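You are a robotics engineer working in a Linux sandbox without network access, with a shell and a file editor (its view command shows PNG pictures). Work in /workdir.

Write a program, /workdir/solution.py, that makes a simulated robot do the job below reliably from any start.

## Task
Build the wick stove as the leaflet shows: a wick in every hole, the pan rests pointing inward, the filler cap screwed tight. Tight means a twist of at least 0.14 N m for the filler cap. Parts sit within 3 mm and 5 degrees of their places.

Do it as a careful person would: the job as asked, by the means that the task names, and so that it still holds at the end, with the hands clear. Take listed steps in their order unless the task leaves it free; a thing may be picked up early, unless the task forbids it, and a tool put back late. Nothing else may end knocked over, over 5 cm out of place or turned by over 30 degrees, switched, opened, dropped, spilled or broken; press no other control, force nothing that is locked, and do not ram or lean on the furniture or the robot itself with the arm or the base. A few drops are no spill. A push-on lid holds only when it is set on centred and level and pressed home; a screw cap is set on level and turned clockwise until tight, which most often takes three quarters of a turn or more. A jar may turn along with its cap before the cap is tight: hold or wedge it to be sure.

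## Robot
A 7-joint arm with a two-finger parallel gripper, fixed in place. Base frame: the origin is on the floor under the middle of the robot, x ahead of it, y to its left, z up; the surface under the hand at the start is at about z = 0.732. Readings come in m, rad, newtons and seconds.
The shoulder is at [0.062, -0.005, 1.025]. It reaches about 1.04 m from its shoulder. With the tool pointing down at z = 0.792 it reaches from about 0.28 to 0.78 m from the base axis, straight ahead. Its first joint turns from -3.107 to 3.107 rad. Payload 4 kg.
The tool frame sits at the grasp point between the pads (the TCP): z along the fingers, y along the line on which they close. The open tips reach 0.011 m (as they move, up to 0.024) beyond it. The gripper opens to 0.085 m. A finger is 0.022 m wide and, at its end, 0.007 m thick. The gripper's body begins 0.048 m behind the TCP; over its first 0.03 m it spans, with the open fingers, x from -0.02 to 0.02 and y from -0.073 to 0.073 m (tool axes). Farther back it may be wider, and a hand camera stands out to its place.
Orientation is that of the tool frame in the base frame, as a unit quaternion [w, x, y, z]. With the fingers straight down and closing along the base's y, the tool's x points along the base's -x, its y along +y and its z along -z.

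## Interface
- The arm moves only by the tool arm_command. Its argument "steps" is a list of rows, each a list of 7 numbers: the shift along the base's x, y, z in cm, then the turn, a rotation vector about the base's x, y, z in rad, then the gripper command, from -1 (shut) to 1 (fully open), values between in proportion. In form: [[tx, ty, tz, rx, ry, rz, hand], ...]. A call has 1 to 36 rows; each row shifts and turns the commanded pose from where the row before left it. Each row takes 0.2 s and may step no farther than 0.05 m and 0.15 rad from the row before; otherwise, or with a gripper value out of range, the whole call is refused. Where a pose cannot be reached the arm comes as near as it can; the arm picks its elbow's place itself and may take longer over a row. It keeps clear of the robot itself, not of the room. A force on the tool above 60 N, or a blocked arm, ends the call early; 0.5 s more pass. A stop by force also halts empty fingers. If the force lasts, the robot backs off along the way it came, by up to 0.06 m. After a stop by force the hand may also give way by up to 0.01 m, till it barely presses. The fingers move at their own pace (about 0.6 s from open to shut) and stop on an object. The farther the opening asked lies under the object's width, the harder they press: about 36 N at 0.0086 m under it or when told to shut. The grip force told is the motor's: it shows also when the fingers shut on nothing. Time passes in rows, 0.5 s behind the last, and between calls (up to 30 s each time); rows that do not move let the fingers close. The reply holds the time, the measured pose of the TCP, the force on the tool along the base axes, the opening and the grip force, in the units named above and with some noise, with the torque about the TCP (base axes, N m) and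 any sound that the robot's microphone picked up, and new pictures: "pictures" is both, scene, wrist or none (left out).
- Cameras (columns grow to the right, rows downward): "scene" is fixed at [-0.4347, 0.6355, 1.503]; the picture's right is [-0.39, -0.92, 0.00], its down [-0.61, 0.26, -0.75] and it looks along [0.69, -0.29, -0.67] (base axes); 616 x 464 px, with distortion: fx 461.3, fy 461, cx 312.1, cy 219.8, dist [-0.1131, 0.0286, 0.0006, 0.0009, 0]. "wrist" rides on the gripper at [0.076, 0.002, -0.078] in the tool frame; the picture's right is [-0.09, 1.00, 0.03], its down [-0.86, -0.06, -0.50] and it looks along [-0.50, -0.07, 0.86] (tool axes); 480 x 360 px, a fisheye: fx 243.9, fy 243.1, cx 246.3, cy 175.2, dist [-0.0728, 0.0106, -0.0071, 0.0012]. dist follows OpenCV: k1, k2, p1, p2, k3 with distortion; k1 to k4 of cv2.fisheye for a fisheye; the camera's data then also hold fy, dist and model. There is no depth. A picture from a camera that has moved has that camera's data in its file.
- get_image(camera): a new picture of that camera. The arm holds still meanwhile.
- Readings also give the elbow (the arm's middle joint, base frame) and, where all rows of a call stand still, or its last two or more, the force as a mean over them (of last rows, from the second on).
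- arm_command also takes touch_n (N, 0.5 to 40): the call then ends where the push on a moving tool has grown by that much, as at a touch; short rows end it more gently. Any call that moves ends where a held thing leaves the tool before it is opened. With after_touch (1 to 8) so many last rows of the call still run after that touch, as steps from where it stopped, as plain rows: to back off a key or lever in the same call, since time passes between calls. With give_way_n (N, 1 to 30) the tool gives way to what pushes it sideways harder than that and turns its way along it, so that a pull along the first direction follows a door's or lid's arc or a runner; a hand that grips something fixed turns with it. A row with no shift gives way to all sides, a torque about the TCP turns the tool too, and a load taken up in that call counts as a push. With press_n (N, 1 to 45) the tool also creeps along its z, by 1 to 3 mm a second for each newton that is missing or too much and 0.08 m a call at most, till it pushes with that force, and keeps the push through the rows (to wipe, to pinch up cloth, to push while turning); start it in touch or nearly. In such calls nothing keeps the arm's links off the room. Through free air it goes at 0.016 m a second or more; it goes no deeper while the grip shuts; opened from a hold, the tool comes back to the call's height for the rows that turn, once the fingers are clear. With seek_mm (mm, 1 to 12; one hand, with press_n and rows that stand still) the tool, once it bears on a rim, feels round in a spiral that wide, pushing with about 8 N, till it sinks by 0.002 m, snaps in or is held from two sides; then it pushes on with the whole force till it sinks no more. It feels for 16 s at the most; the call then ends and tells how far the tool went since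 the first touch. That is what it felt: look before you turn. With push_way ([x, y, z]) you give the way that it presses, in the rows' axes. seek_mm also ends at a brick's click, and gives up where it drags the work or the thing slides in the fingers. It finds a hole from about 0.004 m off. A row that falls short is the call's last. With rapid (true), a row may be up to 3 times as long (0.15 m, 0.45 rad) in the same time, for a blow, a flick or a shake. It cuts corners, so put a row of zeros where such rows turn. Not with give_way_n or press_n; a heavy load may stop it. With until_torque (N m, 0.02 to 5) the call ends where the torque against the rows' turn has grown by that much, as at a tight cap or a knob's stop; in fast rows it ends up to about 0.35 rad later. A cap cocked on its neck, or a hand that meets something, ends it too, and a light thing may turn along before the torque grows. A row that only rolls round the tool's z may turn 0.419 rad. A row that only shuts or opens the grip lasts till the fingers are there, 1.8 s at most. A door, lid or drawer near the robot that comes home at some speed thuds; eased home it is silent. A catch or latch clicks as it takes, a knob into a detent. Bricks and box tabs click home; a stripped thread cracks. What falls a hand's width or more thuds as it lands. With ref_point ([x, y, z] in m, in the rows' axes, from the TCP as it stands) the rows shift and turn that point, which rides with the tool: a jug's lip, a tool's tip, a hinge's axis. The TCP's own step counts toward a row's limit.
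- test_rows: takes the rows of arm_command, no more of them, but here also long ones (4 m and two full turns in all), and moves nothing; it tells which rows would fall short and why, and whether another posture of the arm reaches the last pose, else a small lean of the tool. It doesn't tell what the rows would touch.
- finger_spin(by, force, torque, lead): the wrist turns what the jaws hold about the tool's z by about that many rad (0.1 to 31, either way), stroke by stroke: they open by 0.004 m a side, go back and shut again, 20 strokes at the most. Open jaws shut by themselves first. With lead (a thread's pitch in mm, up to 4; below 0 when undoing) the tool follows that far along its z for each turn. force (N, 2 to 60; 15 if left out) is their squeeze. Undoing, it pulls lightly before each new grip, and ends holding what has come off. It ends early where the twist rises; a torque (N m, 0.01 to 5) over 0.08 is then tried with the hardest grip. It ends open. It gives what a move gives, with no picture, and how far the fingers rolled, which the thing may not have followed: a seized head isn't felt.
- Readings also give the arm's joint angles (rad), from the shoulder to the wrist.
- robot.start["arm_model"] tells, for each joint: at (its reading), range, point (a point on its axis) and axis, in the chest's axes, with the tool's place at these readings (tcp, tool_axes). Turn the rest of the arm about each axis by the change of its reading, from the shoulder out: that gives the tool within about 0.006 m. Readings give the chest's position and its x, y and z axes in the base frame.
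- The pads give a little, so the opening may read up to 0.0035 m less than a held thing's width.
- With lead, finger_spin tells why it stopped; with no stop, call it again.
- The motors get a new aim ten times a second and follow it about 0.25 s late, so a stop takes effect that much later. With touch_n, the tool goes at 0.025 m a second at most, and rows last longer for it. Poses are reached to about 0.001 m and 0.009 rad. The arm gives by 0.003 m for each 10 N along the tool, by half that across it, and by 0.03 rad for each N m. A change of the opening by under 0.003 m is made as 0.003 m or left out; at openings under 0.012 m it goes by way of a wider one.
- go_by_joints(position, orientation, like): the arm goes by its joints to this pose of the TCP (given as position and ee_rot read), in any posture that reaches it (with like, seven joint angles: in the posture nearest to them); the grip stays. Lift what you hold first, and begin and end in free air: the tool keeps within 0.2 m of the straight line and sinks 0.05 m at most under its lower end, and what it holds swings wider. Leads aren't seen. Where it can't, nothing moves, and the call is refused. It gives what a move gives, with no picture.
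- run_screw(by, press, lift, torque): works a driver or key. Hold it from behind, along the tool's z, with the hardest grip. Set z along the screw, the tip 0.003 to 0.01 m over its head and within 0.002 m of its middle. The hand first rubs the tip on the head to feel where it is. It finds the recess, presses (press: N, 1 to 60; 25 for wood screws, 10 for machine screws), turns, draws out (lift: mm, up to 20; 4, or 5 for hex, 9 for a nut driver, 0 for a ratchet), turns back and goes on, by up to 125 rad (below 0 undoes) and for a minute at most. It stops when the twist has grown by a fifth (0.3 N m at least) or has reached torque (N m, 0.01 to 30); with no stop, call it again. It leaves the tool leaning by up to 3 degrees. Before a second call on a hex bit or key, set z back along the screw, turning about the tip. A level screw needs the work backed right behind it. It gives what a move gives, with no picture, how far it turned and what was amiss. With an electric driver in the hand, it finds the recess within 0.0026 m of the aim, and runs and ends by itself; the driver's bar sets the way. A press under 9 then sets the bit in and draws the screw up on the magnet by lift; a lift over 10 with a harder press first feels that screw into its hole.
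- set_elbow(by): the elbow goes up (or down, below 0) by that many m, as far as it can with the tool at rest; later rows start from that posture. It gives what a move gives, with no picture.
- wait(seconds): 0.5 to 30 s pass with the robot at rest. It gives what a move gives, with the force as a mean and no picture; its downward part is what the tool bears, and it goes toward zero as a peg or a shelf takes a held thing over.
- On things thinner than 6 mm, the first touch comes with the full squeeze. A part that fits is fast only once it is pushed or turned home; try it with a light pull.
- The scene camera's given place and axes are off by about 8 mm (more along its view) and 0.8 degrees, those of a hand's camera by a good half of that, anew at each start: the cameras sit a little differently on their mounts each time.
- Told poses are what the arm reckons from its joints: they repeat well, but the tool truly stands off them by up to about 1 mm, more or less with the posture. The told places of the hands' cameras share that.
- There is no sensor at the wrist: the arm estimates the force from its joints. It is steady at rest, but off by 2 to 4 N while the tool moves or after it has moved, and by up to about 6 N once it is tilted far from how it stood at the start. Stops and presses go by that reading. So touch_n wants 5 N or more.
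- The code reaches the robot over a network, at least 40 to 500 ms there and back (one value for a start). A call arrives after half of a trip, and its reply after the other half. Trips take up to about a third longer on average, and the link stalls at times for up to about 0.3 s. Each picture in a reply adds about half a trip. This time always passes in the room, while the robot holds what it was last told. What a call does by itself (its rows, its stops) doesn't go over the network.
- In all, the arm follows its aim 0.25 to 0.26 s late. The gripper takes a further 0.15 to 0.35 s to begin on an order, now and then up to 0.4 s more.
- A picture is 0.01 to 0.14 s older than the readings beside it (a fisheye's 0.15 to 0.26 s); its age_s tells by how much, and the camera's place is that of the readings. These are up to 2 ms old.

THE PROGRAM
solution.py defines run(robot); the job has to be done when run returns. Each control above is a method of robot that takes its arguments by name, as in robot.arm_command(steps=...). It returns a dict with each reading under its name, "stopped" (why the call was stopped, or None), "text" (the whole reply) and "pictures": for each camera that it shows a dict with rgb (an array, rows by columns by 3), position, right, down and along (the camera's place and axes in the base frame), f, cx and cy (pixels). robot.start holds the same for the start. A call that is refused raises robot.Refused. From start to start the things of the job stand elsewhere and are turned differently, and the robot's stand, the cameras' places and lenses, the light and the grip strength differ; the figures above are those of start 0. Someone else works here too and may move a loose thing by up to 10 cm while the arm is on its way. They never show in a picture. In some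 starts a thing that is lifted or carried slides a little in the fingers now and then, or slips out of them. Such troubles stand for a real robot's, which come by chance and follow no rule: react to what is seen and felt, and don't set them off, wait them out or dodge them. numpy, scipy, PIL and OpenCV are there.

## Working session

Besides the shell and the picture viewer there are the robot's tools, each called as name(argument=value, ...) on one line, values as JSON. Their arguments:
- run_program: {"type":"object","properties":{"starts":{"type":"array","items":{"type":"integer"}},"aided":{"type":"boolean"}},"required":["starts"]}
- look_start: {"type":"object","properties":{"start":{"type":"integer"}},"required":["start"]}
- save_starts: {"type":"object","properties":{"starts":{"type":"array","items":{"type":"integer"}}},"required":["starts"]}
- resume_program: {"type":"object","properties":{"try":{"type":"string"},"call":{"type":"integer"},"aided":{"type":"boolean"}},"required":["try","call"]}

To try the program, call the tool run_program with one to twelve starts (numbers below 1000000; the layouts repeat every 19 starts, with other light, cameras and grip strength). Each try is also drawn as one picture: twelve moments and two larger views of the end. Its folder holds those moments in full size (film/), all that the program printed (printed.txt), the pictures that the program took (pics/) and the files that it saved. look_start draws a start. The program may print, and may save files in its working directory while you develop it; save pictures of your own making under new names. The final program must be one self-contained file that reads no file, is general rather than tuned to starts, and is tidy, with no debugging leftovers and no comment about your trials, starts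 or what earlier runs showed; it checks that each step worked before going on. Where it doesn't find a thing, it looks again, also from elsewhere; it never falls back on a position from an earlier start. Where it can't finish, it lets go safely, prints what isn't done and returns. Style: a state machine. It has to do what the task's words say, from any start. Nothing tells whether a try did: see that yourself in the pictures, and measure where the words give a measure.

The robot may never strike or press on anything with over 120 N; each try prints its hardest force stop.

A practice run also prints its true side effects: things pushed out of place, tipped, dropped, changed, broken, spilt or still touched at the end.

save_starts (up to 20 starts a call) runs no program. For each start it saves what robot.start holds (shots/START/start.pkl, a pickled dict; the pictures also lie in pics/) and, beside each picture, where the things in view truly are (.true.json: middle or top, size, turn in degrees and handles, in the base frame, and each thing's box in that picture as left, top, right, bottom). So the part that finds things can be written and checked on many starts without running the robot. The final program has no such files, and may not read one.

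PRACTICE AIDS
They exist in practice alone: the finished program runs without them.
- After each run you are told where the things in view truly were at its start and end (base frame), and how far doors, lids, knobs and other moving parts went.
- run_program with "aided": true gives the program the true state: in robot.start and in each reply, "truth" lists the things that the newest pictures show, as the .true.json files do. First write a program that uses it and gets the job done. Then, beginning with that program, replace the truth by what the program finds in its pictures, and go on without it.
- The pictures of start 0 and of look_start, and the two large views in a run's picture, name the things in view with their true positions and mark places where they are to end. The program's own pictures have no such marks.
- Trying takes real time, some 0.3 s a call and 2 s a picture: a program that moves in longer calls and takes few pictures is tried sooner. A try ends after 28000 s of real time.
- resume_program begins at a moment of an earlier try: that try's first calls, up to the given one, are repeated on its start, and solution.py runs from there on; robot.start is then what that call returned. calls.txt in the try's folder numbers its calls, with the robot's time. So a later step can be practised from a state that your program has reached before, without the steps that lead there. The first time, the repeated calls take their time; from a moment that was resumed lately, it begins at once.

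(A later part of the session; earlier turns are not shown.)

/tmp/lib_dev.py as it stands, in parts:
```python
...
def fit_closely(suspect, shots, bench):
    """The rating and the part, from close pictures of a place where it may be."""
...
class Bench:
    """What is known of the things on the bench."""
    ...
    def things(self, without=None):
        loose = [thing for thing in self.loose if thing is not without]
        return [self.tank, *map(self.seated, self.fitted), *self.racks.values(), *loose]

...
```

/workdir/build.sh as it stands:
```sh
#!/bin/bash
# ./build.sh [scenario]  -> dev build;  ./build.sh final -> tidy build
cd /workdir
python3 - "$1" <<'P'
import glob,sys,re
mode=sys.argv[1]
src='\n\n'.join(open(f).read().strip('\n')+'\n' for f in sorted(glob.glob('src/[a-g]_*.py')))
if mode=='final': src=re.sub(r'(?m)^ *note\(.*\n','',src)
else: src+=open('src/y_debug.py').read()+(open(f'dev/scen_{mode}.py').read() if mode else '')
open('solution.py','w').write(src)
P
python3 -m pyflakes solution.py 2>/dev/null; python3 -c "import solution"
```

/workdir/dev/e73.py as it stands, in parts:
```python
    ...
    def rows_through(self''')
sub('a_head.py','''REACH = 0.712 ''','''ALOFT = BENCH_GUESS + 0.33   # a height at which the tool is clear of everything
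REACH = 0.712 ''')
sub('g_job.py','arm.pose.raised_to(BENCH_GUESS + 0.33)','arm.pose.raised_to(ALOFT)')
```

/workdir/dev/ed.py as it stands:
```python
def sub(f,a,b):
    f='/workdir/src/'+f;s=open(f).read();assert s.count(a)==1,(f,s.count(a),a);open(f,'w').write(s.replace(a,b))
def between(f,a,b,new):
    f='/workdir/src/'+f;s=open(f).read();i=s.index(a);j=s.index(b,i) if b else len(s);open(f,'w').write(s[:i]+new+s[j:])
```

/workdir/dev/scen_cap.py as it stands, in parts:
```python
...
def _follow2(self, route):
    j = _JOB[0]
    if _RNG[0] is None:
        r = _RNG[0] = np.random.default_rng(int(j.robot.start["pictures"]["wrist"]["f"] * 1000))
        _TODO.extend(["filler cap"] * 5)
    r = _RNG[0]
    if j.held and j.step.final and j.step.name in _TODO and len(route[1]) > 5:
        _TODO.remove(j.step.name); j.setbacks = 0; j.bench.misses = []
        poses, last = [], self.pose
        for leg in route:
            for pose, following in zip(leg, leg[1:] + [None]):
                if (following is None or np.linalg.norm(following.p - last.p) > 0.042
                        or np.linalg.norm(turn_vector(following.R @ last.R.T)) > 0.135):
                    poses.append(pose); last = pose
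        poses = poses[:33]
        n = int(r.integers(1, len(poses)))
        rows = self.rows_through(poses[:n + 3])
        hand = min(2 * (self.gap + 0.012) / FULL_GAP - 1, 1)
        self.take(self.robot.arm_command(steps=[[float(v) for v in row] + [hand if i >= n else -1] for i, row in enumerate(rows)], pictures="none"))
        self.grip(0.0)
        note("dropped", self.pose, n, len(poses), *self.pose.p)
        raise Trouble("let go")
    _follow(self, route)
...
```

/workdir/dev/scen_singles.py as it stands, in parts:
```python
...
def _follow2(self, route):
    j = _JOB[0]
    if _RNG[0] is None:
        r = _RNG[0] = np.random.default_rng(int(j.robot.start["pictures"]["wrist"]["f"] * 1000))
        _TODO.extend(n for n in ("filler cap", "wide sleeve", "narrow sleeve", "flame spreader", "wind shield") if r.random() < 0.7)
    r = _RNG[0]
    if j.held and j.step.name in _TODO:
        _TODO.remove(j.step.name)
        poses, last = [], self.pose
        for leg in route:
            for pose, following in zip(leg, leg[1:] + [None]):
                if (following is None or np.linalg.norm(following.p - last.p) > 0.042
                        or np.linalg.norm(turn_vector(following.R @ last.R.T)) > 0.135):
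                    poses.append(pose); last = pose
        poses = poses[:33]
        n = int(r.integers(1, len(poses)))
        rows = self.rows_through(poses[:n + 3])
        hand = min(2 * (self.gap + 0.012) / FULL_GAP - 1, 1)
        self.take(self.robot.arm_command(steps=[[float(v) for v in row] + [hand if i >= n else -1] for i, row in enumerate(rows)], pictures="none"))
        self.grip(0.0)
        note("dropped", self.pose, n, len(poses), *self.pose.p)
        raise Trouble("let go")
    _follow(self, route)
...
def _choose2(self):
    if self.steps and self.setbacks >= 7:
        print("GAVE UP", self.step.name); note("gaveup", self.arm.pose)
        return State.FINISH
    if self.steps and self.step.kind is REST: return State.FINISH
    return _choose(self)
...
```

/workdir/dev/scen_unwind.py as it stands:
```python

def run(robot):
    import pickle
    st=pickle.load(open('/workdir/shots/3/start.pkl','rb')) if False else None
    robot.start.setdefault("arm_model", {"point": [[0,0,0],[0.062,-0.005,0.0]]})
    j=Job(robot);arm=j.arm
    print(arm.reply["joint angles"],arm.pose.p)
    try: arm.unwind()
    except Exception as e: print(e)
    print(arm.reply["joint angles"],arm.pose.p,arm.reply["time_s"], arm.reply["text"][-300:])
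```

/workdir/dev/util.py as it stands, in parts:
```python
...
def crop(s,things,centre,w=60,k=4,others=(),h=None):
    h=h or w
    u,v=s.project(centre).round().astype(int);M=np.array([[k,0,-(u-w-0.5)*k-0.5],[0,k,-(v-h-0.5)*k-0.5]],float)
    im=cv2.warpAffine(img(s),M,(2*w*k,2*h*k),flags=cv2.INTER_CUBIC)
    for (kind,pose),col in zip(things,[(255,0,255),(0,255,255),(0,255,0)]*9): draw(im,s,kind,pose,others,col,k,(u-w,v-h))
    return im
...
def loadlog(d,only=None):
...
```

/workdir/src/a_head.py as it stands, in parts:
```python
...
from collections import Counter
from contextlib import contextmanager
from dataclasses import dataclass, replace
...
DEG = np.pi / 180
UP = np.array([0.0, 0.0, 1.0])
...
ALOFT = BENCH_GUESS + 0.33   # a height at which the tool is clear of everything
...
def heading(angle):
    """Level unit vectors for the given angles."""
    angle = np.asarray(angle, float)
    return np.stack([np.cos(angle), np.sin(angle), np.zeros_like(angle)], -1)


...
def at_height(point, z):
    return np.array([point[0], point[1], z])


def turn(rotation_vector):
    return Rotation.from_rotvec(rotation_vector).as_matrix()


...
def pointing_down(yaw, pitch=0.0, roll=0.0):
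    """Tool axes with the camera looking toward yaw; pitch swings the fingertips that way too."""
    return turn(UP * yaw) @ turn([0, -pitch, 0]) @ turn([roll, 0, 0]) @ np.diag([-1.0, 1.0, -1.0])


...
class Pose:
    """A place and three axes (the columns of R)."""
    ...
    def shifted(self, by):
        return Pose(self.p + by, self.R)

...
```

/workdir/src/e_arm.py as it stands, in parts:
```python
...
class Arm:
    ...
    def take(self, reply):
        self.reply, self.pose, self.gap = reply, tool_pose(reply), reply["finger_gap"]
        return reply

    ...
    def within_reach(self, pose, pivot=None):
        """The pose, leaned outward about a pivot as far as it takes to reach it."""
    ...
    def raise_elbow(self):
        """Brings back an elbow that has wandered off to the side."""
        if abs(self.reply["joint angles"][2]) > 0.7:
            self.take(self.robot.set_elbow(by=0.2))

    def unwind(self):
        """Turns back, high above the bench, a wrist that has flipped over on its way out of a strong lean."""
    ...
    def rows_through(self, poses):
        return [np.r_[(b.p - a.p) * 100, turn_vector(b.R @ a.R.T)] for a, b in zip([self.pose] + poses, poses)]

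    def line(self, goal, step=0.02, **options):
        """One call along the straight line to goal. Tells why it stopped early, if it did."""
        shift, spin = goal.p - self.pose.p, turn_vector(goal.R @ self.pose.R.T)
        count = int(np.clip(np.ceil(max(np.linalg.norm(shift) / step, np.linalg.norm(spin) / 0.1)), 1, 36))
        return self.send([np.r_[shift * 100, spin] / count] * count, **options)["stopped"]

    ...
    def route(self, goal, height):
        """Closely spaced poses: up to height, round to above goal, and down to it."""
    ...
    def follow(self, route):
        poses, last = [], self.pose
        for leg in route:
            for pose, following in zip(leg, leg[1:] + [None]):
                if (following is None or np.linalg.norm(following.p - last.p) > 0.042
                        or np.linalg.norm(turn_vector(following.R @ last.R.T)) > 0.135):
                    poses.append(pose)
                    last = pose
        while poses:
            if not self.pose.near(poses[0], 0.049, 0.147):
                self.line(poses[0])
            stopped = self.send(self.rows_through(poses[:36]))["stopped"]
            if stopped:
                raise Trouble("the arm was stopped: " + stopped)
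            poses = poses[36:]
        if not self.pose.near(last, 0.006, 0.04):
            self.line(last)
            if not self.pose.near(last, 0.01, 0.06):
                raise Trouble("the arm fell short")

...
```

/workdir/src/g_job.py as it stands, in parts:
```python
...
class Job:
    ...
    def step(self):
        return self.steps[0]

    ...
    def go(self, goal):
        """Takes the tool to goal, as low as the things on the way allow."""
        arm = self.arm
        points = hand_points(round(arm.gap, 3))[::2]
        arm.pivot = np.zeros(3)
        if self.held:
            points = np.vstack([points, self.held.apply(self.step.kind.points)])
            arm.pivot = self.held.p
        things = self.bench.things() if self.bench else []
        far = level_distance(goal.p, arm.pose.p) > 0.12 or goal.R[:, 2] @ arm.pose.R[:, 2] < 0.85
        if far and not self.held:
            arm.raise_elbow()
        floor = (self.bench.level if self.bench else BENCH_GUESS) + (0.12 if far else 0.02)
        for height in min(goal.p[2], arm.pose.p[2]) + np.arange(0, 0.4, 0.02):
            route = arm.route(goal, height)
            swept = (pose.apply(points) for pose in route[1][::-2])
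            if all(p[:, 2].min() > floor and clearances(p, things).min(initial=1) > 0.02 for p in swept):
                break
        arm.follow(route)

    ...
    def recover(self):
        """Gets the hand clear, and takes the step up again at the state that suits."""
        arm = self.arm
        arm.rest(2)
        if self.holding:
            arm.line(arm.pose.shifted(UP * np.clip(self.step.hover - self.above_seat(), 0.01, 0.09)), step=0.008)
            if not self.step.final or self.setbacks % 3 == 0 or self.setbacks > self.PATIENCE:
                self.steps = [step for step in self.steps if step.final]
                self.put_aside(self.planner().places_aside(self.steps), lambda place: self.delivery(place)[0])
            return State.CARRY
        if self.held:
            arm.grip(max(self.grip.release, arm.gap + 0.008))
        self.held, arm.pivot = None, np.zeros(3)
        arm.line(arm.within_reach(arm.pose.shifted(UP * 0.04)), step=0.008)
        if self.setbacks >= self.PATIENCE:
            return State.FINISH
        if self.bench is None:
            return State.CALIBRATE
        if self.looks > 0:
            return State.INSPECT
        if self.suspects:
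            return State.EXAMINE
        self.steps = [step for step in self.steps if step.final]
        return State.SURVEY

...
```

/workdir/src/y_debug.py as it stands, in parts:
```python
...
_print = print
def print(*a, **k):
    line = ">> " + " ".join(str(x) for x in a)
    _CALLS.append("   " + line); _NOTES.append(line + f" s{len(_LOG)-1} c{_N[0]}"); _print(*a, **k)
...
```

resume_program(try="031_start3", call=176)

```text
start 3: the program ran to its end; ended at 456 s after 3 calls; force stops 0; side effects: none; picture: runs/032_start3/film.png
truly, at the start (base frame, m): stove tank middle [0.421, 0.529, 0.773], turned -62.0 degrees; stove wick middle [0.109, 0.576, 0.768], turned 78.0 degrees; stove wick middle [0.135, 0.546, 0.768], turned -3.0 degrees; stove wick middle [0.162, 0.516, 0.768], turned -109.0 degrees; stove wick middle [0.188, 0.486, 0.768], turned 76.0 degrees; stove wick middle [0.142, 0.605, 0.768], turned 118.0 degrees; stove wick middle [0.168, 0.575, 0.768], turned -88.0 degrees; stove wick middle [0.195, 0.545, 0.768], turned -51.0 degrees; stove wick middle [0.221, 0.515, 0.768], turned -149.0 degrees; wide flame sleeve middle [0.607, 0.388, 0.776], turned -89.0 degrees; narrow flame sleeve middle [0.344, 0.759, 0.778], turned -13.0 degrees; wind shield middle [0.109, 0.731, 0.781], turned -34.0 degrees; flame spreader middle [0.274, 0.668, 0.746], turned -167.0 degrees; pan rest middle [0.518, 0.298, 0.81], turned -148.0 degrees; pan rest middle [0.548, 0.251, 0.81], turned -148.0 degrees; pan rest middle [0.577, 0.204, 0.81], turned -148.0 degrees
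truly, at the end (base frame, m): stove tank middle [0.42, 0.528, 0.773], turned -62.0 degrees; stove wick middle [0.109, 0.576, 0.768], turned 78.0 degrees; stove wick middle [0.135, 0.546, 0.768], turned -3.0 degrees; stove wick middle [0.162, 0.516, 0.768], turned -109.0 degrees; stove wick middle [0.188, 0.486, 0.768], turned 76.0 degrees; stove wick middle [0.142, 0.605, 0.768], turned 118.0 degrees; stove wick middle [0.168, 0.575, 0.768], turned -88.0 degrees; stove wick middle [0.195, 0.545, 0.768], turned -51.0 degrees; stove wick middle [0.221, 0.515, 0.768], turned -149.0 degrees; wide flame sleeve middle [0.607, 0.388, 0.776], turned -89.0 degrees; narrow flame sleeve middle [0.344, 0.759, 0.778], turned -13.0 degrees; wind shield middle [0.109, 0.731, 0.781], turned -34.0 degrees; flame spreader middle [0.274, 0.668, 0.746], turned -167.0 degrees; pan rest middle [0.518, 0.298, 0.81], turned -148.0 degrees; pan rest middle [0.548, 0.251, 0.81], turned -148.0 degrees; pan rest middle [0.577, 0.204, 0.81], turned -148.0 degrees
[0.586, 1.504, -1.904, 1.644, -1.681, -2.049, 3.061] [0.2561 0.4104 0.8595]
it found no way there; nothing moved
[0.318, 1.018, -2.107, 1.691, -2.236, -1.953, 3.03] [0.2083 0.3104 1.0613] 455.6 0.11]
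finger_gap: 0.0848
grip_force: 0.0
joint angles: [0.318, 1.018, -2.107, 1.691, -2.236, -1.953, 3.03]
elbow: [0.4019, 0.0959, 1.251]
joints allow a turn about the tool's z of: [6.283, 0.0]
chest position: [-0.0001, -0.0001, 1.0247]
chest axes: [[1.0, 0.0, 0.0], [0.0, 1.0, 0.0], [0.0, 0.0, 1.0]]
```

```bash
cd /workdir/dev; cat > e74.py <<'E'
from ed import *
between('e_arm.py','    def unwind(self):','    def rows_through(self','''    def unwind(self):
        """Turns back a wrist that has flipped over in a strong lean: aloft, with the hand in line with the forearm."""
        *_, roll, bend, twist = self.reply["joint angles"]
        if abs(roll) > np.pi / 2 and bend < 0:
            azimuth, twist = self.azimuth(self.pose.p), -np.sign(twist) * np.pi / 2
            pose = Pose(at_height(self.shoulder + 0.6 * heading(azimuth), ALOFT),
                        turn(50 * DEG * heading(azimuth - np.pi / 2)) @ pointing_down(azimuth + np.pi + twist))
            self.follow(self.route(pose, ALOFT))
            self.raise_elbow()
            orientation = np.roll(Rotation.from_matrix(pose.R).as_quat(), 1)
            posture = np.array([azimuth, 0.25, 0, 2.0, 0, 0, twist])
            self.take(self.robot.go_by_joints(position=pose.p.tolist(), orientation=orientation.tolist(), like=posture.tolist()))

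''')
E
python3 e74.py; cat >> scen_unwind.py <<'E'
    j.go(Pose([0.4,0.4,1.0],pointing_down(2.0)))
    print(arm.reply["joint angles"],arm.twist(arm.pose))
    for c in _CALLS: _print(c[:150])
E
sed -i 's/, arm.reply\["text"\]\[-300:\]//' scen_unwind.py; cd ..; ./build.sh unwind
```

```text
(no output)
```

resume_program(try="031_start3", call=176)

```text
start 3: the program ran to its end; ended at 473 s after 5 calls; force stops 0; side effects: none; picture: runs/033_start3/film.png
truly, at the start (base frame, m): stove tank middle [0.421, 0.529, 0.773], turned -62.0 degrees; stove wick middle [0.109, 0.576, 0.768], turned 78.0 degrees; stove wick middle [0.135, 0.546, 0.768], turned -3.0 degrees; stove wick middle [0.162, 0.516, 0.768], turned -109.0 degrees; stove wick middle [0.188, 0.486, 0.768], turned 76.0 degrees; stove wick middle [0.142, 0.605, 0.768], turned 118.0 degrees; stove wick middle [0.168, 0.575, 0.768], turned -88.0 degrees; stove wick middle [0.195, 0.545, 0.768], turned -51.0 degrees; stove wick middle [0.221, 0.515, 0.768], turned -149.0 degrees; wide flame sleeve middle [0.607, 0.388, 0.776], turned -89.0 degrees; narrow flame sleeve middle [0.344, 0.759, 0.778], turned -13.0 degrees; wind shield middle [0.109, 0.731, 0.781], turned -34.0 degrees; flame spreader middle [0.274, 0.668, 0.746], turned -167.0 degrees; pan rest middle [0.518, 0.298, 0.81], turned -148.0 degrees; pan rest middle [0.548, 0.251, 0.81], turned -148.0 degrees; pan rest middle [0.577, 0.204, 0.81], turned -148.0 degrees
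truly, at the end (base frame, m): stove tank middle [0.42, 0.528, 0.773], turned -62.0 degrees; stove wick middle [0.109, 0.576, 0.768], turned 78.0 degrees; stove wick middle [0.135, 0.546, 0.768], turned -3.0 degrees; stove wick middle [0.162, 0.516, 0.768], turned -109.0 degrees; stove wick middle [0.188, 0.486, 0.768], turned 76.0 degrees; stove wick middle [0.142, 0.605, 0.768], turned 118.0 degrees; stove wick middle [0.168, 0.575, 0.768], turned -88.0 degrees; stove wick middle [0.195, 0.545, 0.768], turned -51.0 degrees; stove wick middle [0.221, 0.515, 0.768], turned -149.0 degrees; wide flame sleeve middle [0.607, 0.388, 0.776], turned -89.0 degrees; narrow flame sleeve middle [0.344, 0.759, 0.778], turned -13.0 degrees; wind shield middle [0.109, 0.731, 0.781], turned -34.0 degrees; flame spreader middle [0.274, 0.668, 0.746], turned -167.0 degrees; pan rest middle [0.518, 0.298, 0.81], turned -148.0 degrees; pan rest middle [0.548, 0.251, 0.81], turned -148.0 degrees; pan rest middle [0.577, 0.204, 0.81], turned -148.0 degrees
[0.586, 1.504, -1.904, 1.644, -1.681, -2.049, 3.061] [0.2561 0.4104 0.8595]
[1.121, 0.23, 0.002, 1.929, -0.052, 0.11, -1.517] [0.3166 0.5367 1.0612] 470.1
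[1.007, 0.546, 0.251, 1.274, -0.134, 1.333, -1.901] -2.0070127955724217
0 t451.8 __init__/__init__/_init2 [0.2561, 0.4104, 0.8595] F[-0.2, -0.5, -2.0] T[0.14, -0.18, 0.03] gap 0.0848 j7 3.061 out of reach, approached as fa
   >> [0.586, 1.504, -1.904, 1.644, -1.681, -2.049, 3.061] [0.2561 0.4104 0.8595]
1 t452.7 send/follow/unwind [0.2544, 0.4098, 0.8898] F[-0.3, 0.4, -0.8] T[-0.03, -0.23, -0.01] gap 0.0848 j7 3.056 out of reach, approached as far as 
2 t459.0 send/line/follow/unwind [0.3163, 0.5359, 1.0606] F[-2.2, 0.8, 0.8] T[-0.26, -0.13, -0.09] gap 0.0848 j7 0.328 
3 t462.9 raise_elbow/unwind [0.3157, 0.5356, 1.0608] F[-0.7, 0.0, 0.4] T[-0.13, -0.14, 0.1] gap 0.0848 j7 0.635 
4 t470.1 unwind [0.3166, 0.5367, 1.0612] F[0.2, 1.0, 0.3] T[-0.27, -0.09, 0.1] gap 0.0848 j7 -1.517 
   >> [1.121, 0.23, 0.002, 1.929, -0.052, 0.11, -1.517] [0.3166 0.5367 1.0612] 470.1
5 t472.6 send/follow/go [0.3997, 0.3996, 1.0007] F[0.3, 2.0, -0.7] T[-0.17, -0.08, 0.08] gap 0.0848 j7 -1.901 
   >> [1.007, 0.546, 0.251, 1.274, -0.134, 1.333, -1.901] -2.0070127955724217
```

```bash
cd /workdir/dev; cat > e75.py <<'E'
from ed import *
sub('e_arm.py','''            orientation = np.roll(Rotation.from_matrix(pose.R).as_quat(), 1)
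            posture = np.array([azimuth, 0.25, 0, 2.0, 0, 0, twist])
            self.take(self.robot.go_by_joints(position=pose.p.tolist(), orientation=orientation.tolist(), like=posture.tolist()))
''','''            orientation = np.roll(Rotation.from_matrix(pose.R).as_quat(), 1).tolist()
            posture = np.array([azimuth, 0.25, 0, 2.0, 0, 0, twist]).tolist()
            with suppress(self.robot.Refused):
                self.take(self.robot.go_by_joints(position=pose.p.tolist(), orientation=orientation, like=posture))
''')
sub('a_head.py','from contextlib import contextmanager','from contextlib import contextmanager, suppress')
sub('e_arm.py','''            poses = poses[36:]
''','''            lags = [np.linalg.norm(self.rows_through([pose])[0] * [1, 1, 1, 30, 30, 30]) for pose in poses[:36]]
            poses = poses[1 + np.flatnonzero(lags < np.min(lags) + 1)[-1]:]
''')
sub('g_job.py','''        if far and not self.held:
            arm.raise_elbow()
''','''        if far:
            arm.unwind()
        if far and not self.held:
            arm.raise_elbow()
''')
sub('g_job.py','''0.01, 0.09)), step=0.008)
''','''0.01, 0.09)), step=0.008)
            arm.unwind()
''')
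sub('g_job.py','''        arm.line(arm.within_reach(arm.pose.shifted(UP * 0.04)), step=0.008)
''','''        arm.line(arm.within_reach(arm.pose.shifted(UP * 0.04)), step=0.008)
        arm.unwind()
''')
E
python3 e75.py; python3 - <<'E'
s=open('/workdir/dev/scen_singles.py').read()
s=s.replace('''n for n in ("filler cap", "wide sleeve", "narrow sleeve", "flame spreader", "wind shield") if r.random() < 0.7''','''["wide sleeve"] * 3 + ["narrow sleeve"] * 2 + ["wind shield"] * 3 + ["flame spreader"] * 2''')
s=s.replace('''    if j.held and j.step.name in _TODO:
        _TODO.remove(j.step.name)''','''    if j.held and j.step.final and j.step.name in _TODO and len(route[1]) > 5:
        _TODO.remove(j.step.name); j.setbacks = 0; j.bench.misses = []''')
s=s.replace("self.setbacks >= 7","self.setbacks >= 5")
s+='''_leaflet = leaflet
def leaflet():
    L = _leaflet(); L[11], L[12] = L[12], L[11]
    return L
'''
open('/workdir/dev/scen_tubes.py','w').write(s)
E
cd ..; ./build.sh tubes
```

```text
(no output)
```

run_program(starts=[4,6,10,11,13,16], aided=true)

```text
start 4: the program ran to its end; ended at 1519 s after 710 calls; force stops 0; side effects: none; picture: runs/034_start4/film.png
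truly, at the start (base frame, m): stove tank middle [0.477, 0.569, 0.768], turned -52.0 degrees; stove wick middle [0.144, 0.647, 0.763], turned -127.0 degrees; stove wick middle [0.16, 0.61, 0.763], turned 118.0 degrees; stove wick middle [0.176, 0.573, 0.763], turned -134.0 degrees; stove wick middle [0.192, 0.537, 0.763], turned -63.0 degrees; stove wick middle [0.185, 0.664, 0.763], turned 163.0 degrees; stove wick middle [0.201, 0.627, 0.763], turned -154.0 degrees; stove wick middle [0.217, 0.591, 0.763], turned 86.0 degrees; stove wick middle [0.233, 0.554, 0.763], turned 147.0 degrees; wide flame sleeve middle [0.087, 0.743, 0.77], turned 175.0 degrees; narrow flame sleeve middle [0.257, 0.782, 0.773], turned 171.0 degrees; wind shield middle [0.614, 0.399, 0.775], turned -66.0 degrees; flame spreader middle [0.299, 0.379, 0.74], turned 52.0 degrees; pan rest middle [0.512, 0.317, 0.805], turned -118.0 degrees; pan rest middle [0.561, 0.292, 0.805], turned -118.0 degrees; pan rest middle [0.61, 0.266, 0.805], turned -118.0 degrees
truly, at the end (base frame, m): stove tank middle [0.478, 0.569, 0.768], turned -53.0 degrees; stove wick middle [0.456, 0.597, 0.799], turned 173.0 degrees; stove wick middle [0.506, 0.591, 0.799], turned 95.0 degrees; stove wick middle [0.5, 0.541, 0.799], turned -157.0 degrees; stove wick middle [0.448, 0.547, 0.799], turned -100.0 degrees; stove wick middle [0.443, 0.573, 0.799], turned 156.0 degrees; stove wick middle [0.483, 0.604, 0.799], turned -143.0 degrees; stove wick middle [0.514, 0.564, 0.799], turned 48.0 degrees; stove wick middle [0.473, 0.533, 0.799], turned -177.0 degrees; wide flame sleeve middle [0.478, 0.569, 0.83], turned 149.0 degrees; narrow flame sleeve middle [0.481, 0.711, 0.756], turned -93.0 degrees;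 wind shield middle [0.614, 0.399, 0.775], turned -66.0 degrees; flame spreader middle [0.299, 0.379, 0.74], turned 52.0 degrees; pan rest middle [0.512, 0.317, 0.805], turned -118.0 degrees; pan rest middle [0.561, 0.292, 0.805], turned -118.0 degrees; pan rest middle [0.61, 0.266, 0.805], turned -118.0 degrees
Not done: narrow sleeve, wind shield, flame spreader, pan rest 1, pan rest 2, pan rest 3

start 6: the program ran to its end; ended at 3873 s after 1471 calls; force stops 0; side effects: none; picture: runs/034_start6/film.png
truly, at the start (base frame, m): stove tank middle [0.376, 0.546, 0.77], turned -42.0 degrees; stove wick middle [0.003, 0.621, 0.765], turned 112.0 degrees; stove wick middle [0.029, 0.591, 0.765], turned 105.0 degrees; stove wick middle [0.054, 0.56, 0.765], turned 75.0 degrees; stove wick middle [0.08, 0.529, 0.765], turned -35.0 degrees; stove wick middle [0.037, 0.649, 0.765], turned 62.0 degrees; stove wick middle [0.063, 0.619, 0.765], turned -55.0 degrees; stove wick middle [0.088, 0.588, 0.765], turned -57.0 degrees; stove wick middle [0.114, 0.557, 0.765], turned -38.0 degrees; wide flame sleeve middle [0.291, 0.777, 0.773], turned 17.0 degrees; narrow flame sleeve middle [0.056, 0.775, 0.775], turned 27.0 degrees; wind shield middle [0.483, 0.238, 0.778], turned -174.0 degrees; flame spreader middle [0.212, 0.62, 0.743], turned 26.0 degrees; pan rest middle [0.642, 0.416, 0.807], turned -180.0 degrees; pan rest middle [0.642, 0.361, 0.807], turned -180.0 degrees; pan rest middle [0.642, 0.306, 0.807], turned -180.0 degrees
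truly, at the end (base frame, m): stove tank middle [0.377, 0.546, 0.77], turned -42.0 degrees; stove wick middle [0.35, 0.571, 0.801], turned 62.0 degrees; stove wick middle [0.402, 0.573, 0.801], turned 120.0 degrees; stove wick middle [0.404, 0.522, 0.801], turned 19.0 degrees; stove wick middle [0.352, 0.52, 0.801], turned -89.0 degrees; stove wick middle [0.341, 0.545, 0.801], turned 70.0 degrees; stove wick middle [0.414, 0.548, 0.802], turned -103.0 degrees; stove wick middle [0.379, 0.509, 0.802], turned 19.0 degrees; wide flame sleeve middle [0.378, 0.546, 0.833], turned 9.0 degrees; narrow flame sleeve middle [0.33, 0.368, 0.758], turned -130.0 degrees; wind shield middle [0.376, 0.547, 0.83], turned -168.0 degrees; flame spreader middle [0.38, 0.543, 0.824], turned 104.0 degrees; pan rest middle [0.642, 0.416, 0.807], turned -180.0 degrees; pan rest middle [0.642, 0.361, 0.807], turned -180.0 degrees; pan rest middle [0.642, 0.306, 0.807], turned -180.0 degrees; filler cap middle [0.313, 0.476, 0.793], turned 124.0 degrees
Not done: flame spreader, pan rest 1, pan rest 2, pan rest 3

start 10: the program ran to its end; ended at 1582 s after 726 calls; force stops 0; side effects: none; picture: runs/034_start10/film.png
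truly, at the start (base frame, m): stove tank middle [0.391, 0.393, 0.772], turned -31.0 degrees; stove wick middle [0.005, 0.47, 0.767], turned 103.0 degrees; stove wick middle [0.04, 0.45, 0.767], turned -156.0 degrees; stove wick middle [0.075, 0.43, 0.767], turned 158.0 degrees; stove wick middle [0.11, 0.41, 0.767], turned 105.0 degrees; stove wick middle [0.027, 0.508, 0.767], turned 131.0 degrees; stove wick middle [0.062, 0.488, 0.767], turned 178.0 degrees; stove wick middle [0.097, 0.468, 0.767], turned 81.0 degrees; stove wick middle [0.132, 0.449, 0.767], turned -44.0 degrees; wide flame sleeve middle [0.474, 0.118, 0.774], turned 146.0 degrees; narrow flame sleeve middle [0.138, 0.629, 0.777], turned -62.0 degrees; wind shield middle [0.22, 0.544, 0.779], turned -15.0 degrees; flame spreader middle [0.199, 0.332, 0.744], turned 159.0 degrees; pan rest middle [0.67, 0.234, 0.809], turned 117.0 degrees; pan rest middle [0.621, 0.21, 0.809], turned 117.0 degrees; pan rest middle [0.572, 0.185, 0.809], turned 117.0 degrees
truly, at the end (base frame, m): stove tank middle [0.39, 0.393, 0.772], turned -31.0 degrees; stove wick middle [0.383, 0.428, 0.803], turned 0.0 degrees; stove wick middle [0.421, 0.374, 0.803], turned 132.0 degrees; stove wick middle [0.399, 0.358, 0.803], turned 29.0 degrees; stove wick middle [0.36, 0.411, 0.803], turned 104.0 degrees; stove wick middle [0.409, 0.424, 0.803], turned 66.0 degrees; stove wick middle [0.425, 0.402, 0.803], turned -160.0 degrees; wide flame sleeve middle [0.391, 0.393, 0.834], turned 176.0 degrees; narrow flame sleeve middle [0.22, 0.532, 0.76], turned -47.0 degrees; wind shield middle [0.218, 0.54, 0.779], turned -15.0 degrees; flame spreader middle [0.199, 0.332, 0.744], turned 159.0 degrees; pan rest middle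 [0.67, 0.234, 0.809], turned 117.0 degrees; pan rest middle [0.621, 0.21, 0.809], turned 117.0 degrees; pan rest middle [0.572, 0.185, 0.809], turned 117.0 degrees; filler cap middle [0.341, 0.312, 0.794], turned 158.0 degrees; wick block middle [0.068, 0.459, 0.749], turned -30.0 degrees
Not done: narrow sleeve, wind shield, flame spreader, pan rest 1, pan rest 2, pan rest 3

start 11: the program ran to its end; ended at 2041 s after 890 calls; force stops 0; side effects: none; picture: runs/034_start11/film.png
truly, at the start (base frame, m): stove tank middle [0.442, 0.394, 0.773], turned 119.0 degrees; stove wick middle [0.078, 0.574, 0.768], turned 68.0 degrees; stove wick middle [0.113, 0.556, 0.768], turned 37.0 degrees; stove wick middle [0.149, 0.537, 0.768], turned -45.0 degrees; stove wick middle [0.184, 0.518, 0.768], turned -29.0 degrees; stove wick middle [0.099, 0.613, 0.768], turned -163.0 degrees; stove wick middle [0.134, 0.595, 0.768], turned -156.0 degrees; stove wick middle [0.169, 0.576, 0.768], turned -42.0 degrees; stove wick middle [0.205, 0.557, 0.768], turned 129.0 degrees; wide flame sleeve middle [0.625, 0.212, 0.775], turned -46.0 degrees; narrow flame sleeve middle [0.248, 0.682, 0.778], turned 121.0 degrees; wind shield middle [0.342, 0.594, 0.78], turned -75.0 degrees; flame spreader middle [0.218, 0.338, 0.745], turned -136.0 degrees; pan rest middle [0.416, 0.183, 0.81], turned -135.0 degrees; pan rest middle [0.455, 0.144, 0.81], turned -135.0 degrees; pan rest middle [0.494, 0.104, 0.81], turned -135.0 degrees
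truly, at the end (base frame, m): stove tank middle [0.442, 0.394, 0.773], turned 119.0 degrees; stove wick middle [0.476, 0.384, 0.804], turned -180.0 degrees; wide flame sleeve middle [0.442, 0.393, 0.835], turned -49.0 degrees; narrow flame sleeve middle [0.4, 0.493, 0.814], turned 44.0 degrees; wind shield middle [0.341, 0.596, 0.78], turned -75.0 degrees; flame spreader middle [0.218, 0.338, 0.745], turned -136.0 degrees; pan rest middle [0.416, 0.183, 0.81], turned -135.0 degrees; pan rest middle [0.455, 0.144, 0.81], turned -135.0 degrees; pan rest middle [0.494, 0.104, 0.81], turned -135.0 degrees; filler cap middle [0.525, 0.439, 0.795], turned 153.0 degrees; small empty bottle middle [0.237, 0.807, 0.789], turned 78.0 degrees; wick block middle [0.141, 0.565, 0.75], turned -28.0 degrees; yellow hose coupling middle [0.019, 0.722, 0.74], turned 41.0 degrees; green hose coupling middle [0.03, 0.785, 0.74], turned 41.0 degrees; small empty bottle middle [0.191, 0.951, 0.789], turned 72.0 degrees; blue hose coupling middle [-0.072, 0.749, 0.74], turned 41.0 degrees
Not done: narrow sleeve, wind shield, flame spreader, pan rest 1, pan rest 2, pan rest 3

start 13: the program ran to its end; ended at 1824 s after 805 calls; force stops 0; side effects: none; picture: runs/034_start13/film.png
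truly, at the start (base frame, m): stove tank middle [0.356, 0.429, 0.771], turned -28.0 degrees; stove wick middle [0.053, 0.541, 0.766], turned 155.0 degrees; stove wick middle [0.075, 0.508, 0.766], turned -132.0 degrees; stove wick middle [0.097, 0.474, 0.766], turned -41.0 degrees; stove wick middle [0.118, 0.44, 0.766], turned -31.0 degrees; stove wick middle [0.09, 0.565, 0.766], turned -172.0 degrees; stove wick middle [0.112, 0.532, 0.766], turned -113.0 degrees; stove wick middle [0.134, 0.498, 0.766], turned -162.0 degrees; stove wick middle [0.155, 0.464, 0.766], turned 91.0 degrees; wide flame sleeve middle [0.322, 0.666, 0.774], turned -148.0 degrees; narrow flame sleeve middle [0.113, 0.693, 0.776], turned -173.0 degrees; wind shield middle [0.415, 0.181, 0.779], turned -99.0 degrees; flame spreader middle [0.195, 0.554, 0.744], turned 27.0 degrees; pan rest middle [0.608, 0.211, 0.808], turned 40.0 degrees; pan rest middle [0.572, 0.253, 0.808], turned 40.0 degrees; pan rest middle [0.537, 0.295, 0.808], turned 40.0 degrees
truly, at the end (base frame, m): stove tank middle [0.356, 0.43, 0.771], turned -28.0 degrees; stove wick middle [0.324, 0.447, 0.802], turned 128.0 degrees; stove wick middle [0.373, 0.463, 0.802], turned -104.0 degrees; stove wick middle [0.345, 0.465, 0.802], turned 140.0 degrees; stove wick middle [0.391, 0.44, 0.802], turned 149.0 degrees; wide flame sleeve middle [0.357, 0.43, 0.834], turned -63.0 degrees; narrow flame sleeve middle [0.095, 0.661, 0.759], turned 95.0 degrees; wind shield middle [0.415, 0.181, 0.779], turned -99.0 degrees; flame spreader middle [0.195, 0.554, 0.744], turned 27.0 degrees; pan rest middle [0.608, 0.211, 0.808], turned 40.0 degrees; pan rest middle [0.572, 0.253, 0.808], turned 40.0 degrees; pan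 rest middle [0.537, 0.295, 0.808], turned 40.0 degrees; filler cap middle [0.312, 0.346, 0.793], turned -1.0 degrees; side panel middle [0.74, -0.03, 0.847], turned -37.0 degrees; bottle shelf middle [0.704, -0.139, 0.737], turned -46.0 degrees; cross brace middle [0.706, -0.005, 0.761], turned 53.0 degrees
Not done: narrow sleeve, wind shield, flame spreader, pan rest 1, pan rest 2, pan rest 3

start 16: the program ran to its end; ended at 2185 s after 906 calls; force stops 0; side effects: none; picture: runs/034_start16/film.png
truly, at the start (base frame, m): stove tank middle [0.5, 0.35, 0.771], turned -37.0 degrees; stove wick middle [0.148, 0.507, 0.766], turned 149.0 degrees; stove wick middle [0.168, 0.473, 0.766], turned 138.0 degrees; stove wick middle [0.189, 0.438, 0.766], turned 112.0 degrees; stove wick middle [0.209, 0.404, 0.766], turned 163.0 degrees; stove wick middle [0.186, 0.53, 0.766], turned -178.0 degrees; stove wick middle [0.206, 0.495, 0.766], turned -66.0 degrees; stove wick middle [0.227, 0.461, 0.766], turned 19.0 degrees; stove wick middle [0.247, 0.427, 0.766], turned 21.0 degrees; wide flame sleeve middle [0.732, 0.186, 0.774], turned 16.0 degrees; narrow flame sleeve middle [0.267, 0.615, 0.776], turned -39.0 degrees; wind shield middle [0.38, 0.593, 0.779], turned -147.0 degrees; flame spreader middle [0.318, 0.315, 0.744], turned -53.0 degrees; pan rest middle [0.481, 0.116, 0.808], turned -94.0 degrees; pan rest middle [0.536, 0.112, 0.808], turned -94.0 degrees; pan rest middle [0.591, 0.108, 0.808], turned -94.0 degrees
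truly, at the end (base frame, m): wide flame sleeve middle [0.5, 0.351, 0.834], turned -45.0 degrees; narrow flame sleeve middle [0.483, 0.601, 0.759], turned 32.0 degrees; wind shield middle [0.377, 0.592, 0.779], turned -147.0 degrees; flame spreader middle [0.318, 0.315, 0.744], turned -53.0 degrees; pan rest middle [0.481, 0.116, 0.808], turned -94.0 degrees; pan rest middle [0.536, 0.112, 0.808], turned -94.0 degrees; pan rest middle [0.591, 0.108, 0.808], turned -94.0 degrees; side panel middle [0.855, -0.147, 0.847], turned -51.0 degrees; small palm oil bottle middle [0.649, -0.1, 0.789], turned -89.0 degrees; cross brace middle [0.828, -0.115, 0.761], turned 39.0 degrees; yellow price rail middle [0.802, -0.082, 0.757], turned 39.0 degrees; board holder middle [0.828, -0.115, 0.743], turned -51.0 degrees; small palm oil bottle middle [0.749, 0.021, 0.789], turned 1.0 degrees; bottle shelf middle [0.787, -0.323, 0.737], turned -44.0 degrees; small palm oil bottle middle [0.857, 0.031, 0.789], turned -35.0 degrees; stand foot middle [1.016, -0.252, 0.741], turned -51.0 degrees
Not done: narrow sleeve, wind shield, flame spreader, pan rest 1, pan rest 2, pan rest 3
```

```bash
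cd /workdir; cat > dev/sd.py <<'E'
# compact drop summary: one line per drop
import sys,re
for d in sys.argv[1:]:
    print('==',d[5:]);line=''
    for l in open(d+'/notes.txt'):
        l=l.strip();w=l.split(': ',1)[-1].split();e=l.split('err')[-1].split() if ' err ' in l else None
        far=e and max(abs(float(x)) for x in e[:3])>8
        if 'let go' in l or 'left the tool' in l:
            if line: print(' ',line[:330])
            line=l[3:].split(',')[0][:8]+('' if 'let go' in l else '!')+' '+l.split()[-2]+':'
        elif not line: continue
        elif ': search' in l: line+=f" S{w[3] if len(w)>3 else ''}{'x' if far else ''}"
        elif ': examine' in l: line+=f" E{w[3]}{'x' if far else ''}"+(f"({w[1]},h{float(w[4]):.0f},t{e[4] if e else ''})" if not far else '')
        elif ': stage' in l: line+=f" stage{float(w[7]):.0f}"
        elif ': nudge' in l: line+=' nudge'
        elif ': inspect' in l: line+=f' I{w[3]}'
        elif l.startswith('>>'): line+=' ['+re.sub(r'the |part | s\d+ c\d+|is to be seen','',l.split(', ',1)[-1])[:30]+']'
    print(' ',line[:330])
E
python3 dev/sd.py runs/034_*
```

```text
== 034_start10
  wide sle s59: S1.55 E0.56(s76,h105,t15.5/17)
  wide sle s77: S0.73 E0.51(s94,h119,t155.4/26)
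  wide sle s95: S1.54 E0.54(s112,h101,t177.4/0) I0.63
  narrow s s118: S1.00 E0.40(s135,h30,t85.7/90) [choose: hand cannot get at s13] S0.67x E0.23x E0.24x E0.18x E0.19x E0.21x [choose: no such ] S1.13 E0.41(s185,h30,t94.1/90) [choose: hand cannot get at s18] S1.00 E0.41(s202,h30,t94.3/90) [choose: hand cannot get at s20] S1.01 E0.40(s219,h30,t94.1/90) [>> GAVE UP narrow sleeve] [win
== 034_start11
  wide sle s61: S1.50 E0.55(s78,h49,t88.6/90)
  wide sle s79: S1.40 E0.51(s96,h49,t91.0/90)
  wide sle s97: S1.48 E0.59(s114,h43,t1.2/0) I0.64
  narrow s s119: S0.77x E0.15x E0.34x E0.25x E0.36x stage90 [pick: is not in fingers] S0.74x E0.26x E0.27x I0.26 E0.34x E0.29x E0.21x [choose: no such ] S0.75x E0.29x E0.27x I0.27 E0.17x E0.27x E0.17x [choose: no such ] S0.75x E0.15x E0.34x E0.26x E0.27x I0.24 E0.26x E0.31x [choose: no such ] S0.76x E0.09x E0.26x E0.18x E0.27x E0.
== 034_start13
  wide sle s60: S1.46 E0.53(s77,h43,t)
  wide sle s78: S1.54 E0.54(s95,h107,t17.6/162)
  wide sle s96: S1.60 E0.53(s113,h102,t179.7/180) I0.61
  narrow s s118: S1.29 E0.33(s135,h28,t88.9/90) E0.34x E0.15x E0.15x [choose: no such ] S1.25 E0.33(s164,h29,t87.5/90) E0.44x [choose: hand cannot get at s16] S1.26 E0.33(s185,h28,t91.3/90) E0.43x [choose: hand cannot get at s18] S1.27 E0.33(s206,h29,t92.5/90) E0.15x E0.17x E0.13x E0.18x E0.28x [choose: no such ] S1.28 E0.33(s243,
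== 034_start16
  wide sle s59: S1.42 E0.50(s76,h48,t86.9/90) nudge S1.51 E0.51(s93,h48,t91.0/90) nudge S1.62 E0.52(s110,h48,t88.8/90)
  wide sle s111: S1.57 E0.58(s128,h48,t90.6/90)
  wide sle s129: S1.59 E0.57(s146,h43,t) I0.62
  narrow s s151: S1.07 E0.34(s168,h28,t88.1/90) E0.36x stage90 [pick: is not in fingers] S1.01 E0.34(s190,h28,t88.6/90) E0.36x [pick: is not in fingers] S1.08 E0.33(s212,h29,t91.9/90) E0.28x I0.24 E0.34x E0.21x E0.15x [choose: no such ] S1.10 E0.34(s245,h28,t87.8/90) E0.26x E0.21x E0.18x E0.26x E0.19x [choose: no such ] S1.07 E0.3
== 034_start4
  wide sle s58: S1.48 E0.54(s75,h102,t180.0/0)
  wide sle s76: S1.49 E0.54(s93,h102,t179.9/0)
  wide sle s94: S1.45 E0.55(s111,h102,t179.9/0) I0.64
  narrow s s116: S0.77x E0.20x E0.13x E0.23x E0.26x [choose: no such ] S1.20 E0.47(s162,h28,t91.3/90) [choose: hand cannot get at s16] S1.07 E0.47(s179,h28,t91.4/90) [choose: hand cannot get at s17] S1.16 E0.47(s196,h27,t88.3/90) [choose: hand cannot get at s19] S1.15 E0.47(s213,h27,t88.6/90) [>> GAVE UP narrow sleeve] [wind shiel
== 034_start6
  wide sle s66: S1.56 E0.55(s83,h101,t178.3/0) I0.65
  narrow s s88: S1.08 E0.40(s105,h29,t91.6/90) stage90 E0.36(s111,h28,t91.4/90)
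  narrow s s112: S1.28 E0.35(s129,h34,t95.5/83) [pick: fingers met something on] S1.27 E0.40(s147,h36,t97.8/81) [pick: fingers met something on] S1.22 E0.42(s165,h37,t100.2/79) [pick: fingers met something on] S1.45 E0.43(s183,h38,t102.3/76) [seat: has swung in fingers] [seat: has swung in fingers] [seat: has swung in fingers] [se
  wind shi s220: S1.28 E0.45(s237,h103,t5.7/5) I0.69 [choose: no such ] S1.29x E0.49x stage75 E0.20x [choose: no such ] S1.09 E0.46(s281,h12,t0.1/0)
  flame sp s282: S1.06 E0.45(s299,h12,t0.1/0)
  flame sp s300: S0.67x E0.31x E0.16x E0.26x E0.22x [choose: no such ] S0.74x E0.28x E0.23x E0.35x [choose: no such ] S0.78x E0.29x E0.33x E0.27x [choose: no such ] S0.75x E0.28x E0.17x E0.23x E0.26x E0.34x [choose: no such ] S0.67x E0.25(s429,h95,t143.7/140) E0.23x E0.22x E0.33x E0.25x E0.26x [>> GAVE UP flame spreader] [pan rest
```

```bash
cd /workdir && grep "narrow sleeve" runs/034_start6/notes.txt | grep -v "survey\|tank\|touch" | tail -12 | cut -c1-140; cd dev; cat > t73.py <<'E'
from t13 import *
rows=[];C={}
for a in sys.argv[1:]:
    d,i=a.split(':');i=int(i);d='../runs/'+d
    L=loadlog('',only=d+f'/log{(i-3)//110 or ""}.pkl');o=(i-3)//110*110
    if i-o>=110: L+=loadlog('',only=d+f'/log{i//110}.pkl')
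    S=L[i-o-3:i-o+1];del L;s=S[-1];b=Bench(s.things[0].pose);b.loose=s.things[1:-1]
    r,t=fit_closely(s.things[-1],S,b);print(a,round(r,2),t.middle-b.tank.pose.p,round(t.pose.tilt/DEG))
    rows.append(np.hstack([crop(s,[(t.kind,t.pose)],t.middle,w=90,k=1,others=b.things()) for s in S]))
rows+=[rows[0]*0]*(len(rows)%2)
cv2.imwrite('/tmp/n.png',np.vstack([np.hstack(rows[k:k+2]) for k in range(0,len(rows),2)])[...,::-1])
E
OMP_NUM_THREADS=1 python3 t73.py 034_start13:135 034_start13:139 034_start13:168 034_start16:168 034_start16:172 034_start11:148 034_start10:135 034_start6:129; sed -n 12,32p ../src/b_shot.py; sed -n '/def grey_level/,/^def level_grid/p' ../src/b_shot.py
```

```text
>> narrow sleeve, seat: the part has swung in the fingers s212 c874
narrow sleeve: track s213 c879  err 36.2 -20.3 -14.9 tilt 0.1/58
narrow sleeve: slid round s213 c879 0.13 err 22.5 -13.2 -12.1 tilt 22.4/58
narrow sleeve: track s214 c882  err 14.0 24.8 -1.2 tilt 0.3/36
narrow sleeve: slid round s214 c882 0.06 err 19.9 35.8 0.6 tilt 17.5/36
narrow sleeve: track s215 c885  err -28.8 27.6 -12.3 tilt 0.1/54
narrow sleeve: slid round s215 c885 0.11 err -23.2 22.2 -12.3 tilt 12.1/54
narrow sleeve: track s216 c888  err 15.2 28.5 -4.0 tilt 0.1/39
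narrow sleeve: slid round s216 c888 0.06 err 17.4 31.9 -3.5 tilt 7.1/39
narrow sleeve: track s217 c891  err 17.6 30.6 -7.7 tilt 0.2/46
narrow sleeve: press s217 c895 -11.99
narrow sleeve: inspect s219 c902 0.60 1.00 -0.16 0.78 -0.58 1.44 err 0.2 0.6 -0.2 tilt 1.4/180
034_start13:135 0.33 [-0.2611  0.2316  0.0279] 89
034_start13:139 0.34 [ 0.3503 -0.4365  0.0303] 84
034_start13:168 0.44 [ 0.6348 -0.2603  0.0276] 92
034_start16:168 0.34 [-0.0168  0.2505  0.0284] 88
034_start16:172 0.36 [ 0.2084 -0.5887  0.0261] 90
034_start11:148 0.36 [-0.5477  0.4456  0.0305] 84
034_start10:135 0.4 [-0.1692  0.1399  0.0305] 86
034_start6:129 0.35 [-0.1096  0.0959  0.0343] 95
def blur(image, sigma):
    return cv2.GaussianBlur(image, (0, 0), sigma)


def edge_tensor(rgb):
    """Per pixel: the colour gradient's tensor (xx, xy, yy), scaled by the strongest edge nearby."""
    smooth = np.sqrt(blur(rgb, 0.7) + 8)
    gx, gy = cv2.Sobel(smooth, -1, 1, 0) / 8, cv2.Sobel(smooth, -1, 0, 1) / 8
    tensor = np.dstack([(gx * gx).sum(2), (gx * gy).sum(2), (gy * gy).sum(2)])
    strongest = blur(cv2.dilate(np.sqrt(tensor[..., 0] + tensor[..., 2]), np.ones((5, 5), np.uint8)), 1.5)
    return tensor / ((strongest + 0.3) ** 2)[..., None]


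class Shot:
    """A picture with its camera, and the pose of the hand that carried the camera."""

    def __init__(self, picture, tool=None, gap=None, white=(1, 1, 1)):
        self.rgb = (picture["rgb"] / np.asarray(white)).astype(np.float32)
        self.grey = self.rgb.mean(2)
        u, _, vt = np.linalg.svd(np.array([picture["right"], picture["down"], picture["along"]]).T)
        self.told = self.camera = Pose(picture["position"], u @ vt)
    def grey_level(self):
        return np.median(self.grey[self.clear > 0])

    @cached_property
    def edges(self):
        return edge_tensor(self.rgb) * self.clear[..., None]

    def map(self, test):
        """The picture as a colour test rates it."""
        if test not in self.maps:
            self.maps[test] = blur(test(blur(self.rgb, 0.7) / self.grey_level), 1.0) * self.clear
        return self.maps[test]

    def shows(self, points):
        return sample(self.clear, self.project(points)) > 0.99

    def colours(self, points):
        """The colours at these places, and whether they are in view."""
        uv = self.project(points)
        return sample(self.rgb, uv), sample(self.clear, uv) > 0.99


def level_grid(centre, half, step):
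```

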